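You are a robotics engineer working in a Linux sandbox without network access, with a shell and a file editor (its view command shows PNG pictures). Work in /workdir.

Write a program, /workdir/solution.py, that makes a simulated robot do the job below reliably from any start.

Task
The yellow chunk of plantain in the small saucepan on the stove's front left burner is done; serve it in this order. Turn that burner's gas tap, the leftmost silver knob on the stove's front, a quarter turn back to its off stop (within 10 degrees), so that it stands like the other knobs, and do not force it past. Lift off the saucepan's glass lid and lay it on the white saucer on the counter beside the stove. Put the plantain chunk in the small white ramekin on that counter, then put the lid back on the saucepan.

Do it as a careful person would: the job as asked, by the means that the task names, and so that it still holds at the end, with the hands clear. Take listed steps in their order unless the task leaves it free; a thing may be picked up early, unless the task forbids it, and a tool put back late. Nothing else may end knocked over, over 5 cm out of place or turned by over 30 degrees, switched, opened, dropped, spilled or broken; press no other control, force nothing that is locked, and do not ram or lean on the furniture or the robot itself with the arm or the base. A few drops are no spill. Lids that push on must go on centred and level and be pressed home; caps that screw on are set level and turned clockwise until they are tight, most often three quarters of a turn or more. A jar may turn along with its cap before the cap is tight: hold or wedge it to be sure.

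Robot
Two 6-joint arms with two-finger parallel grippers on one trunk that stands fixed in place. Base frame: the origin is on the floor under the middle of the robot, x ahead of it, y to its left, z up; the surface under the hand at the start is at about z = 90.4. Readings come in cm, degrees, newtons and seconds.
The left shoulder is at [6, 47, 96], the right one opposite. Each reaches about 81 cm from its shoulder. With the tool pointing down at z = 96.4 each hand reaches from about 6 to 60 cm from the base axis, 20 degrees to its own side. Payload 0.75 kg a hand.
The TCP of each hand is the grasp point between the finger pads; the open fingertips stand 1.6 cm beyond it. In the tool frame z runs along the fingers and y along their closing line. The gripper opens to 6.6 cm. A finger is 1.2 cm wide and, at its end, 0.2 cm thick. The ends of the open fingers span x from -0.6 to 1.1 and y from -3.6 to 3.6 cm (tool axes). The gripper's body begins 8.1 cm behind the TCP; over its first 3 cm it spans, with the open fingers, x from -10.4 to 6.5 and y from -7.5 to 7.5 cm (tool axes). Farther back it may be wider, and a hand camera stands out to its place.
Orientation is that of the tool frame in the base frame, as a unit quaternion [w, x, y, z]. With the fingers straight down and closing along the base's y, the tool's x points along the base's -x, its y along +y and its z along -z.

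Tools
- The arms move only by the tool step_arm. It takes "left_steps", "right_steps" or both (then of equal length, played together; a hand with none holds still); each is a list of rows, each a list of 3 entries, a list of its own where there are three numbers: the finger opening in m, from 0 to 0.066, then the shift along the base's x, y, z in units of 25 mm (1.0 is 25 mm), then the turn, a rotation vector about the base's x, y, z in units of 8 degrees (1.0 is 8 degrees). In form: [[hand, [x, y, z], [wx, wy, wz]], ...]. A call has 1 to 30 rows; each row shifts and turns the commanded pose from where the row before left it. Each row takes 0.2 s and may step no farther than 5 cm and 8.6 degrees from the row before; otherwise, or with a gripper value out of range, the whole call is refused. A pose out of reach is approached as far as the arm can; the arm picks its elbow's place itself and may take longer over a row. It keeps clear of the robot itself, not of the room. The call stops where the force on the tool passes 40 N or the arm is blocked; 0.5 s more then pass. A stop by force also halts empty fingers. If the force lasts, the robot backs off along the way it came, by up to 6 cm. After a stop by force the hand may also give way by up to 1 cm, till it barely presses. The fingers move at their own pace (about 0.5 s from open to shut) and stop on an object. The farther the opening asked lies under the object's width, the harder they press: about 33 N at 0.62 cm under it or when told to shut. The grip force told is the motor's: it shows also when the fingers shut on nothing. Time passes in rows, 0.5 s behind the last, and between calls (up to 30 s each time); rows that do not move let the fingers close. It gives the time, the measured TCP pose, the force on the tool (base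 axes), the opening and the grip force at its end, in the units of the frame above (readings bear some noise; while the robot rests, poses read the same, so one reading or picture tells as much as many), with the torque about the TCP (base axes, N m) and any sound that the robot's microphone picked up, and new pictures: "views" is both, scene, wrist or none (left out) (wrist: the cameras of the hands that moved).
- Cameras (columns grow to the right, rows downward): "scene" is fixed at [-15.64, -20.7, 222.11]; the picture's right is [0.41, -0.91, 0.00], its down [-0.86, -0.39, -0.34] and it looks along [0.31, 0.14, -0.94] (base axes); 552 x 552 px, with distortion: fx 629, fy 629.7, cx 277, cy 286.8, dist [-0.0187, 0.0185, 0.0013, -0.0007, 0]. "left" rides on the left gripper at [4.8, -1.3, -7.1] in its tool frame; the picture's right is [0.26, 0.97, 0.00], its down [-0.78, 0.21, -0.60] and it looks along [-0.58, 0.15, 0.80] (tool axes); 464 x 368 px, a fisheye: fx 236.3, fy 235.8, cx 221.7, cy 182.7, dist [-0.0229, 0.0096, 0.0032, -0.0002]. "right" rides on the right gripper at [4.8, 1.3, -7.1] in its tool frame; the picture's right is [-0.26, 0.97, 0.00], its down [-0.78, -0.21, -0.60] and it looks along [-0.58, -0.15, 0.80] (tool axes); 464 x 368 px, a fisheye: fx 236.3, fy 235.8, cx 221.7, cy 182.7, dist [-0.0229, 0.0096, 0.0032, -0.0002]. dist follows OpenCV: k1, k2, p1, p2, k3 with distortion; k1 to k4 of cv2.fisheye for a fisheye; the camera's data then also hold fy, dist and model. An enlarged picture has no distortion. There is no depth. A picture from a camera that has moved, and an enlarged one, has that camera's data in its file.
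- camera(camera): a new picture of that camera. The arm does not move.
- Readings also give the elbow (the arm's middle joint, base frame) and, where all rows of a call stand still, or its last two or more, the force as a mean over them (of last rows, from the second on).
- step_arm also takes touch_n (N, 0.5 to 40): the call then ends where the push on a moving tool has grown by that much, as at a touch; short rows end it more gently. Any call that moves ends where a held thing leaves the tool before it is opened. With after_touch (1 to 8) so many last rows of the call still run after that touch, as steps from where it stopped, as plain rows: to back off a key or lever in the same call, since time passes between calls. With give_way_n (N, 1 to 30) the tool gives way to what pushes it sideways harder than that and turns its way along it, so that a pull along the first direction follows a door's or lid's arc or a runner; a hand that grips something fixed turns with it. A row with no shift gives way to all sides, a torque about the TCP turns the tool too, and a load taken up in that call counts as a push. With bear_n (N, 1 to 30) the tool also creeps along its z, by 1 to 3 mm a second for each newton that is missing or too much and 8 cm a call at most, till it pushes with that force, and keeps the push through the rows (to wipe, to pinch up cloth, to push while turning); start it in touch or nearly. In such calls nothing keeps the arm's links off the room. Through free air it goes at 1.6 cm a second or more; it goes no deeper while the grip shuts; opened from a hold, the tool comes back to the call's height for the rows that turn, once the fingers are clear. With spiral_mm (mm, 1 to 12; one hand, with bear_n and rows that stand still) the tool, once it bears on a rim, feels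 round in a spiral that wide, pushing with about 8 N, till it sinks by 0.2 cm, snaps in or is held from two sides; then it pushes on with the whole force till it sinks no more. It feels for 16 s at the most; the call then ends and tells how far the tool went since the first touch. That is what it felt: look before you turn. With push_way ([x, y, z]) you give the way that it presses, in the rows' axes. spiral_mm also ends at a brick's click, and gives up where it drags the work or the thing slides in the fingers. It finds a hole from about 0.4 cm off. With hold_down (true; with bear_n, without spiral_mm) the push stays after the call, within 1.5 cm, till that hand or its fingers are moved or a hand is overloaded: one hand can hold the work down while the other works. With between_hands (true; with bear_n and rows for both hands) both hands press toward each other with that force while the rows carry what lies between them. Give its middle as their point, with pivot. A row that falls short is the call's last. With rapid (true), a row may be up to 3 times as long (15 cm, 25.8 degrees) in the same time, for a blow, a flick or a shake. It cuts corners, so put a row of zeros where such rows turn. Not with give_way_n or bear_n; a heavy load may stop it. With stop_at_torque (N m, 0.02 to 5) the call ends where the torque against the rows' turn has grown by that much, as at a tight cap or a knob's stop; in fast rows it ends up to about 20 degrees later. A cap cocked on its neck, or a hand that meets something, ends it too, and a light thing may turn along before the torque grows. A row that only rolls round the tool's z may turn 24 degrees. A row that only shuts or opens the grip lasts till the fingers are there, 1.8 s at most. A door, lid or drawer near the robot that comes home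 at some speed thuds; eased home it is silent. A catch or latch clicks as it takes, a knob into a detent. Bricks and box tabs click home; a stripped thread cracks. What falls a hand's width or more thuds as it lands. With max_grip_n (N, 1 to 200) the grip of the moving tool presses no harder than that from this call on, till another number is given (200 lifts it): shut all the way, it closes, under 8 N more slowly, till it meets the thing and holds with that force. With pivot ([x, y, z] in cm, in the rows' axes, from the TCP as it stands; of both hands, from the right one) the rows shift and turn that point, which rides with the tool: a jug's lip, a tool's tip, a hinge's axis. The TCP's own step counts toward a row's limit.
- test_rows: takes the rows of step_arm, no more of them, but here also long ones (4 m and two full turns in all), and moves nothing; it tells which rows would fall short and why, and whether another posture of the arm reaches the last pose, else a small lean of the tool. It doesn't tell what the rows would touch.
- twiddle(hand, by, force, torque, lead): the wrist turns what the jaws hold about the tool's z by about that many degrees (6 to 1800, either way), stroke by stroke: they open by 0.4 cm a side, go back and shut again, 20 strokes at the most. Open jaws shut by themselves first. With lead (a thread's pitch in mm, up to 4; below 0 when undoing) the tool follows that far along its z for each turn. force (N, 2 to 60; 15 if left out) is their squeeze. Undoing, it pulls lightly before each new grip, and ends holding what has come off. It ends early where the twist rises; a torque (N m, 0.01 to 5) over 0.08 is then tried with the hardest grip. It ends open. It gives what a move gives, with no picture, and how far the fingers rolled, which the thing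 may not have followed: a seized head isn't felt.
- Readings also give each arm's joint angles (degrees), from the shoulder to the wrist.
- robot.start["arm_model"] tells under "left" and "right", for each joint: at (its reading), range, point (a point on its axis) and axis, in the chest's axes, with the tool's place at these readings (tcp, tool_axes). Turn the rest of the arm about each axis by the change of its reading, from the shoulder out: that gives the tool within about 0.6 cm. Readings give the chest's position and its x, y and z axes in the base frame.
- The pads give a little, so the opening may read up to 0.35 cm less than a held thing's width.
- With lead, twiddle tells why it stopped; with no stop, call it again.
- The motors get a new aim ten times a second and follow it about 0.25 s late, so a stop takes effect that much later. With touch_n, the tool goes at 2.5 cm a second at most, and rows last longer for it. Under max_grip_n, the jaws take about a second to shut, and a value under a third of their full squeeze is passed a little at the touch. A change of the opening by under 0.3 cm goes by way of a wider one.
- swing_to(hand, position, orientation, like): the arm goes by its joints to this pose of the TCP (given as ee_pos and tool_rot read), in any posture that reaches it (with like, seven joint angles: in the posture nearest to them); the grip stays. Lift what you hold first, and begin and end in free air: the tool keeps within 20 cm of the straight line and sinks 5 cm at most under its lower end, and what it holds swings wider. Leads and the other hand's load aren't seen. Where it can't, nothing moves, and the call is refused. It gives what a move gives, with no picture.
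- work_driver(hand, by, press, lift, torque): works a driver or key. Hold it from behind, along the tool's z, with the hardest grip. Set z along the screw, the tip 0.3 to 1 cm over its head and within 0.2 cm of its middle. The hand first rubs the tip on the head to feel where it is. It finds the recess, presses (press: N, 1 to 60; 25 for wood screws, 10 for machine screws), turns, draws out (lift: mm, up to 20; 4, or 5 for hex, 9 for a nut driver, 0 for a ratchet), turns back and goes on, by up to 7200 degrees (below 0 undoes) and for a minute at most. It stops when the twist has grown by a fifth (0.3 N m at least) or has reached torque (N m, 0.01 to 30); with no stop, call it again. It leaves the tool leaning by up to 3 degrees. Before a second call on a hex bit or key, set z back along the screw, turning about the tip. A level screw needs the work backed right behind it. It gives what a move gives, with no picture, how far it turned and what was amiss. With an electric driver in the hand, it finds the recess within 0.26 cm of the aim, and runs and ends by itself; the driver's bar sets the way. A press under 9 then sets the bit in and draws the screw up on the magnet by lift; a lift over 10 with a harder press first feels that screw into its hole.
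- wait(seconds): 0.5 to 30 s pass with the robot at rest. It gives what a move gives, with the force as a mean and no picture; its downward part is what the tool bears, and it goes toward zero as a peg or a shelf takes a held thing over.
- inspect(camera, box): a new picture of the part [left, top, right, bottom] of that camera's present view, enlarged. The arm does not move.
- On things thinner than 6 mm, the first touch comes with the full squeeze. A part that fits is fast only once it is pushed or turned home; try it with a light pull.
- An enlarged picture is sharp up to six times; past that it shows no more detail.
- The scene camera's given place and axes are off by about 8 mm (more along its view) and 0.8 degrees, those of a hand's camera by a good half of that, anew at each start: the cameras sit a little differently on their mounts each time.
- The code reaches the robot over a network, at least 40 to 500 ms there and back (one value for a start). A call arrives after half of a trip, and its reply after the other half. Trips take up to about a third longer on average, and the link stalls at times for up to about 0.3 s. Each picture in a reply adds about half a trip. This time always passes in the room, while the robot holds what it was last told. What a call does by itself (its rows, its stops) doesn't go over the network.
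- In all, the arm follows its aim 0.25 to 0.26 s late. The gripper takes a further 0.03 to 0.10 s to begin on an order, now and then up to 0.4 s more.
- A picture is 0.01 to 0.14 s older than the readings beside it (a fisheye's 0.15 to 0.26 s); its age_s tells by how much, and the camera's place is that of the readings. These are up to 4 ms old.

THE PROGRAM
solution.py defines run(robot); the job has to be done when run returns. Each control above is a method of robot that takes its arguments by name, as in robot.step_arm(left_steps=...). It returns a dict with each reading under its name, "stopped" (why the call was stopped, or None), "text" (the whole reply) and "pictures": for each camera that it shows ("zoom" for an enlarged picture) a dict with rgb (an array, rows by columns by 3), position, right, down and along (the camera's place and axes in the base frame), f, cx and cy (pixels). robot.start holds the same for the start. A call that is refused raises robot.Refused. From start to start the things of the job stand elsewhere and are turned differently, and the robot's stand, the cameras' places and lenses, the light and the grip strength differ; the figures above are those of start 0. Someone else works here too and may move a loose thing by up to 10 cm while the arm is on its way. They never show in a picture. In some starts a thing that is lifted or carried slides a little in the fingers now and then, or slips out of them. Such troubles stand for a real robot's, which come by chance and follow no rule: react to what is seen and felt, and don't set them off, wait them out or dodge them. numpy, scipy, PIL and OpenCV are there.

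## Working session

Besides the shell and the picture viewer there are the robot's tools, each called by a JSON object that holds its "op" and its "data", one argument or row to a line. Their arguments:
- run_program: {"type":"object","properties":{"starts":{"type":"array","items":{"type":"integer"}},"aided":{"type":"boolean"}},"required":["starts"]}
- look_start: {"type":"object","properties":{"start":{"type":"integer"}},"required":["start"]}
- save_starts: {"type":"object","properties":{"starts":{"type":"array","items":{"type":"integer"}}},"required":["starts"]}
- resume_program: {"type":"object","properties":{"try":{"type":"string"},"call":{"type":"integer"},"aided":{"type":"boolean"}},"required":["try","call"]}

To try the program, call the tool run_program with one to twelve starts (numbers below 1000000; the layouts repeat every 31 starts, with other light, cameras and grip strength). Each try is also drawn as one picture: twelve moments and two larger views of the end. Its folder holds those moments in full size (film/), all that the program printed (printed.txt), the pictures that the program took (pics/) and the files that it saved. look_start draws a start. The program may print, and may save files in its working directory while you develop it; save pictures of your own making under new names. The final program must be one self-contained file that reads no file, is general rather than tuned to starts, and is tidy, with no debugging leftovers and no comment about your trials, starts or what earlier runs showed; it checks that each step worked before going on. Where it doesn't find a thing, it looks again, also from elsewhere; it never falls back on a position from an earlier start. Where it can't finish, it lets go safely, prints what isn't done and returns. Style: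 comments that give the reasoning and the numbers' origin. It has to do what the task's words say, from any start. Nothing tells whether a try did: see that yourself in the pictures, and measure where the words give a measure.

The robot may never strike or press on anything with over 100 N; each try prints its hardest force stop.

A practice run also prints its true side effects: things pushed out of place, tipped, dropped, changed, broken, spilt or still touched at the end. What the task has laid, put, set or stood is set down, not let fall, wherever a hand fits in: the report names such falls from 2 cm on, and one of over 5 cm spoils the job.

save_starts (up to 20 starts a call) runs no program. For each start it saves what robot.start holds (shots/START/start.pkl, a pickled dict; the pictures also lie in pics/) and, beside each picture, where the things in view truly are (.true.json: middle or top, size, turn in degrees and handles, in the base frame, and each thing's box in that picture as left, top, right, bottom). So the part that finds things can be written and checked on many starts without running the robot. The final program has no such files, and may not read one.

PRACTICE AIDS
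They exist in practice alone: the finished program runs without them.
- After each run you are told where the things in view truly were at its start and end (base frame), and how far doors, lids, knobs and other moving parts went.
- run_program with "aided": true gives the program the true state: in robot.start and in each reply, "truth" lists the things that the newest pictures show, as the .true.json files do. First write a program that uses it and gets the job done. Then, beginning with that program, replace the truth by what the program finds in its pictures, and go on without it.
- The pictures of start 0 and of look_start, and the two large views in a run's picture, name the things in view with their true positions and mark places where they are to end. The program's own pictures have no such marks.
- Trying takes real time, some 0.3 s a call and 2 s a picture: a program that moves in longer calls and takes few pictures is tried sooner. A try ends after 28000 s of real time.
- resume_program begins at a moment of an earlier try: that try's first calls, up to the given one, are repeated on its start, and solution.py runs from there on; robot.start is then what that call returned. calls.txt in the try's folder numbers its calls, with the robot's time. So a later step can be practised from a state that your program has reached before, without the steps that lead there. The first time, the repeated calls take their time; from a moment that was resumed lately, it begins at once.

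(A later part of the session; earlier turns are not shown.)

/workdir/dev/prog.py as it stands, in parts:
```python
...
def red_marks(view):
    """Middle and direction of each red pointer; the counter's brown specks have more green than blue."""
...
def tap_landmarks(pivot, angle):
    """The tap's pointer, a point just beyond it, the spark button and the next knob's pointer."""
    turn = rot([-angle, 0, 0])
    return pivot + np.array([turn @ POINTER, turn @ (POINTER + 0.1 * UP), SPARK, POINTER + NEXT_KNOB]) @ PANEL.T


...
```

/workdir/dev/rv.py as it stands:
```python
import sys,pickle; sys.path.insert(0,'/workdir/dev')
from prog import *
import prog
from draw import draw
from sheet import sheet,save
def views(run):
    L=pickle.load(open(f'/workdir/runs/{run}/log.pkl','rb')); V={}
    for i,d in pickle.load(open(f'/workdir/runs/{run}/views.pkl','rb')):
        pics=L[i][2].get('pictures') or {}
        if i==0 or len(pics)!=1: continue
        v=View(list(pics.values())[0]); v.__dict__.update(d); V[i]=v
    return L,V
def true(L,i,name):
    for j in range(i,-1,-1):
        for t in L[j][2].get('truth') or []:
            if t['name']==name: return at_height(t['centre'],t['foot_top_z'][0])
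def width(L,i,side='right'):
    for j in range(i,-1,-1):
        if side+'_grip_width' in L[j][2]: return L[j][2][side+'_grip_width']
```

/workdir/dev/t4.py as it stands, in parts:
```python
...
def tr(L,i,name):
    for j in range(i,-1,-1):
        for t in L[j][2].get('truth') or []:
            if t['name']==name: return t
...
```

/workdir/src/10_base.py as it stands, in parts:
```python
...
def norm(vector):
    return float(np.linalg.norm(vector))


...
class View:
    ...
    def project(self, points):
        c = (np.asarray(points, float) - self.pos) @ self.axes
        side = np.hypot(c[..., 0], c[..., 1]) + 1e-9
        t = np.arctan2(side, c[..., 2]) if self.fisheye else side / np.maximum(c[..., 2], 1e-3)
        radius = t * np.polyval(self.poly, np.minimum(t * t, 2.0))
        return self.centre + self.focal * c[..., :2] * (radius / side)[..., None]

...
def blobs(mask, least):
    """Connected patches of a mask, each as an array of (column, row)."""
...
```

View /workdir/dev/a.png

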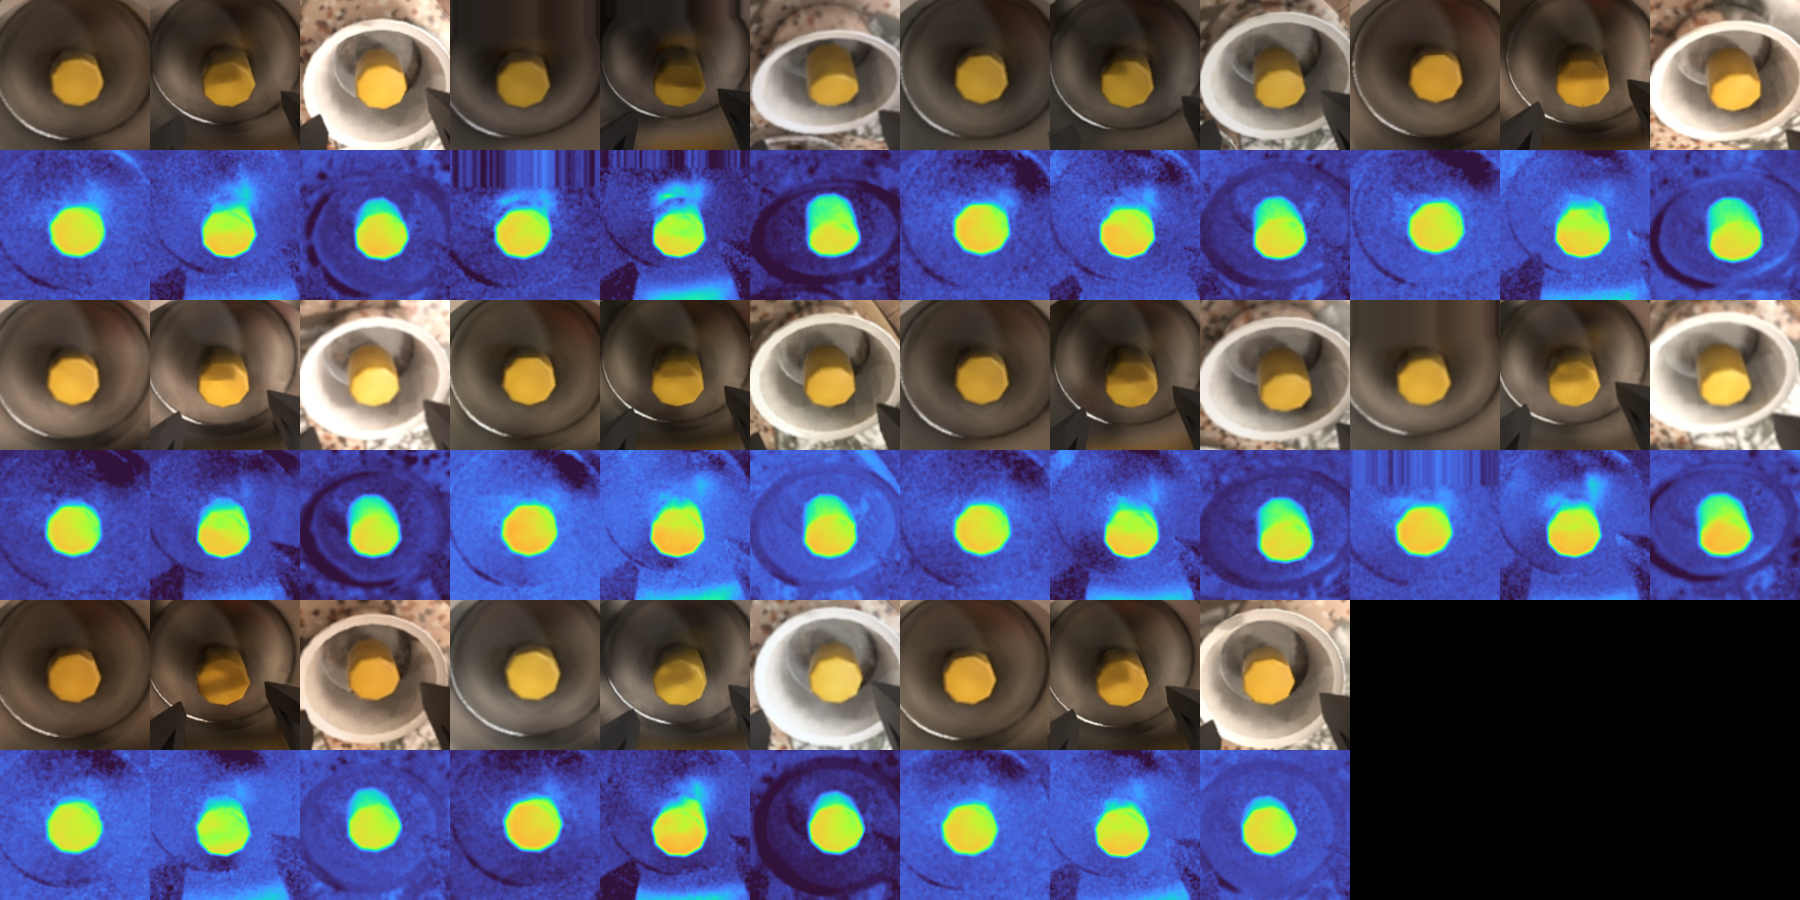

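```bash
cd /workdir/dev && cat > t10.py <<'E'
from t4 import *
import glob,os
# redness of the marks in the first tap look of every run, vs the rest of the panel
for run in sorted(os.path.basename(p) for p in glob.glob('../runs/01[012]_*')):
    try: L,V=views(run); t=tr(L,0,'front left burner knob')
    except Exception: continue
    if t is None: continue
    i=min(V); v=V[i]; piv=np.array(t['centre'])+[0.9,0,-0.2]
    r,g,b=np.moveaxis(v.smooth,2,0); red=(r-np.maximum(g,b))/(v.grey+10)*(np.abs(g-b)<0.3*(r-g))
    P=v.project(tap_landmarks(piv,90)); out=[]
    for p in P[[0,3]]:
        x,y=p.astype(int); out.append(red[max(y-14,0):y+15,max(x-14,0):x+15].max())
    cnt=[len(blobs(red>th,4)) for th in (0.38,0.25,0.18)]
    print(run,'range %.0f'%norm(piv-v.pos),np.round(out,2),cnt,len(red_marks(v)),end=' | ')
E
python3 t10.py
```

```text
Traceback (most recent call last):
  File "/workdir/dev/t10.py", line 8, in <module>
    i=min(V); v=V[i]; piv=np.array(t['centre'])+[0.9,0,-0.2]
ValueError: min() iterable argument is empty
```

```bash
cd /workdir/dev && sed -i 's/01\[012\]_/01[12]_/' t10.py && python3 t10.py
```

```text
011_start0 range 29 [0.46 0.86] [4, 4, 4] 4 | 011_start22 range 35 [0.42 0.5 ] [3, 3, 4] 2 | 011_start9 range 28 [0.56 0.62] [3, 3, 3] 3 | 012_start11 range 28 [0. 0.] [3, 3, 3] 3 | 012_start13 range 28 [0.49 0.64] [3, 4, 8] 3 | 012_start2 range 28 [0.59 0.65] [2, 2, 4] 2 | 012_start3 range 28 [0.48 0.85] [4, 4, 4] 4 | 012_start5 range 35 [0.4  0.51] [1, 2, 2] 1 | 012_start6 range 32 [0.69 0.72] [2, 4, 5] 2 | 012_start7 range 28 [0. 0.] [3, 3, 4] 3 | 012_start8 range 28 [0.61 0.83] [3, 3, 4] 3 | 
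```

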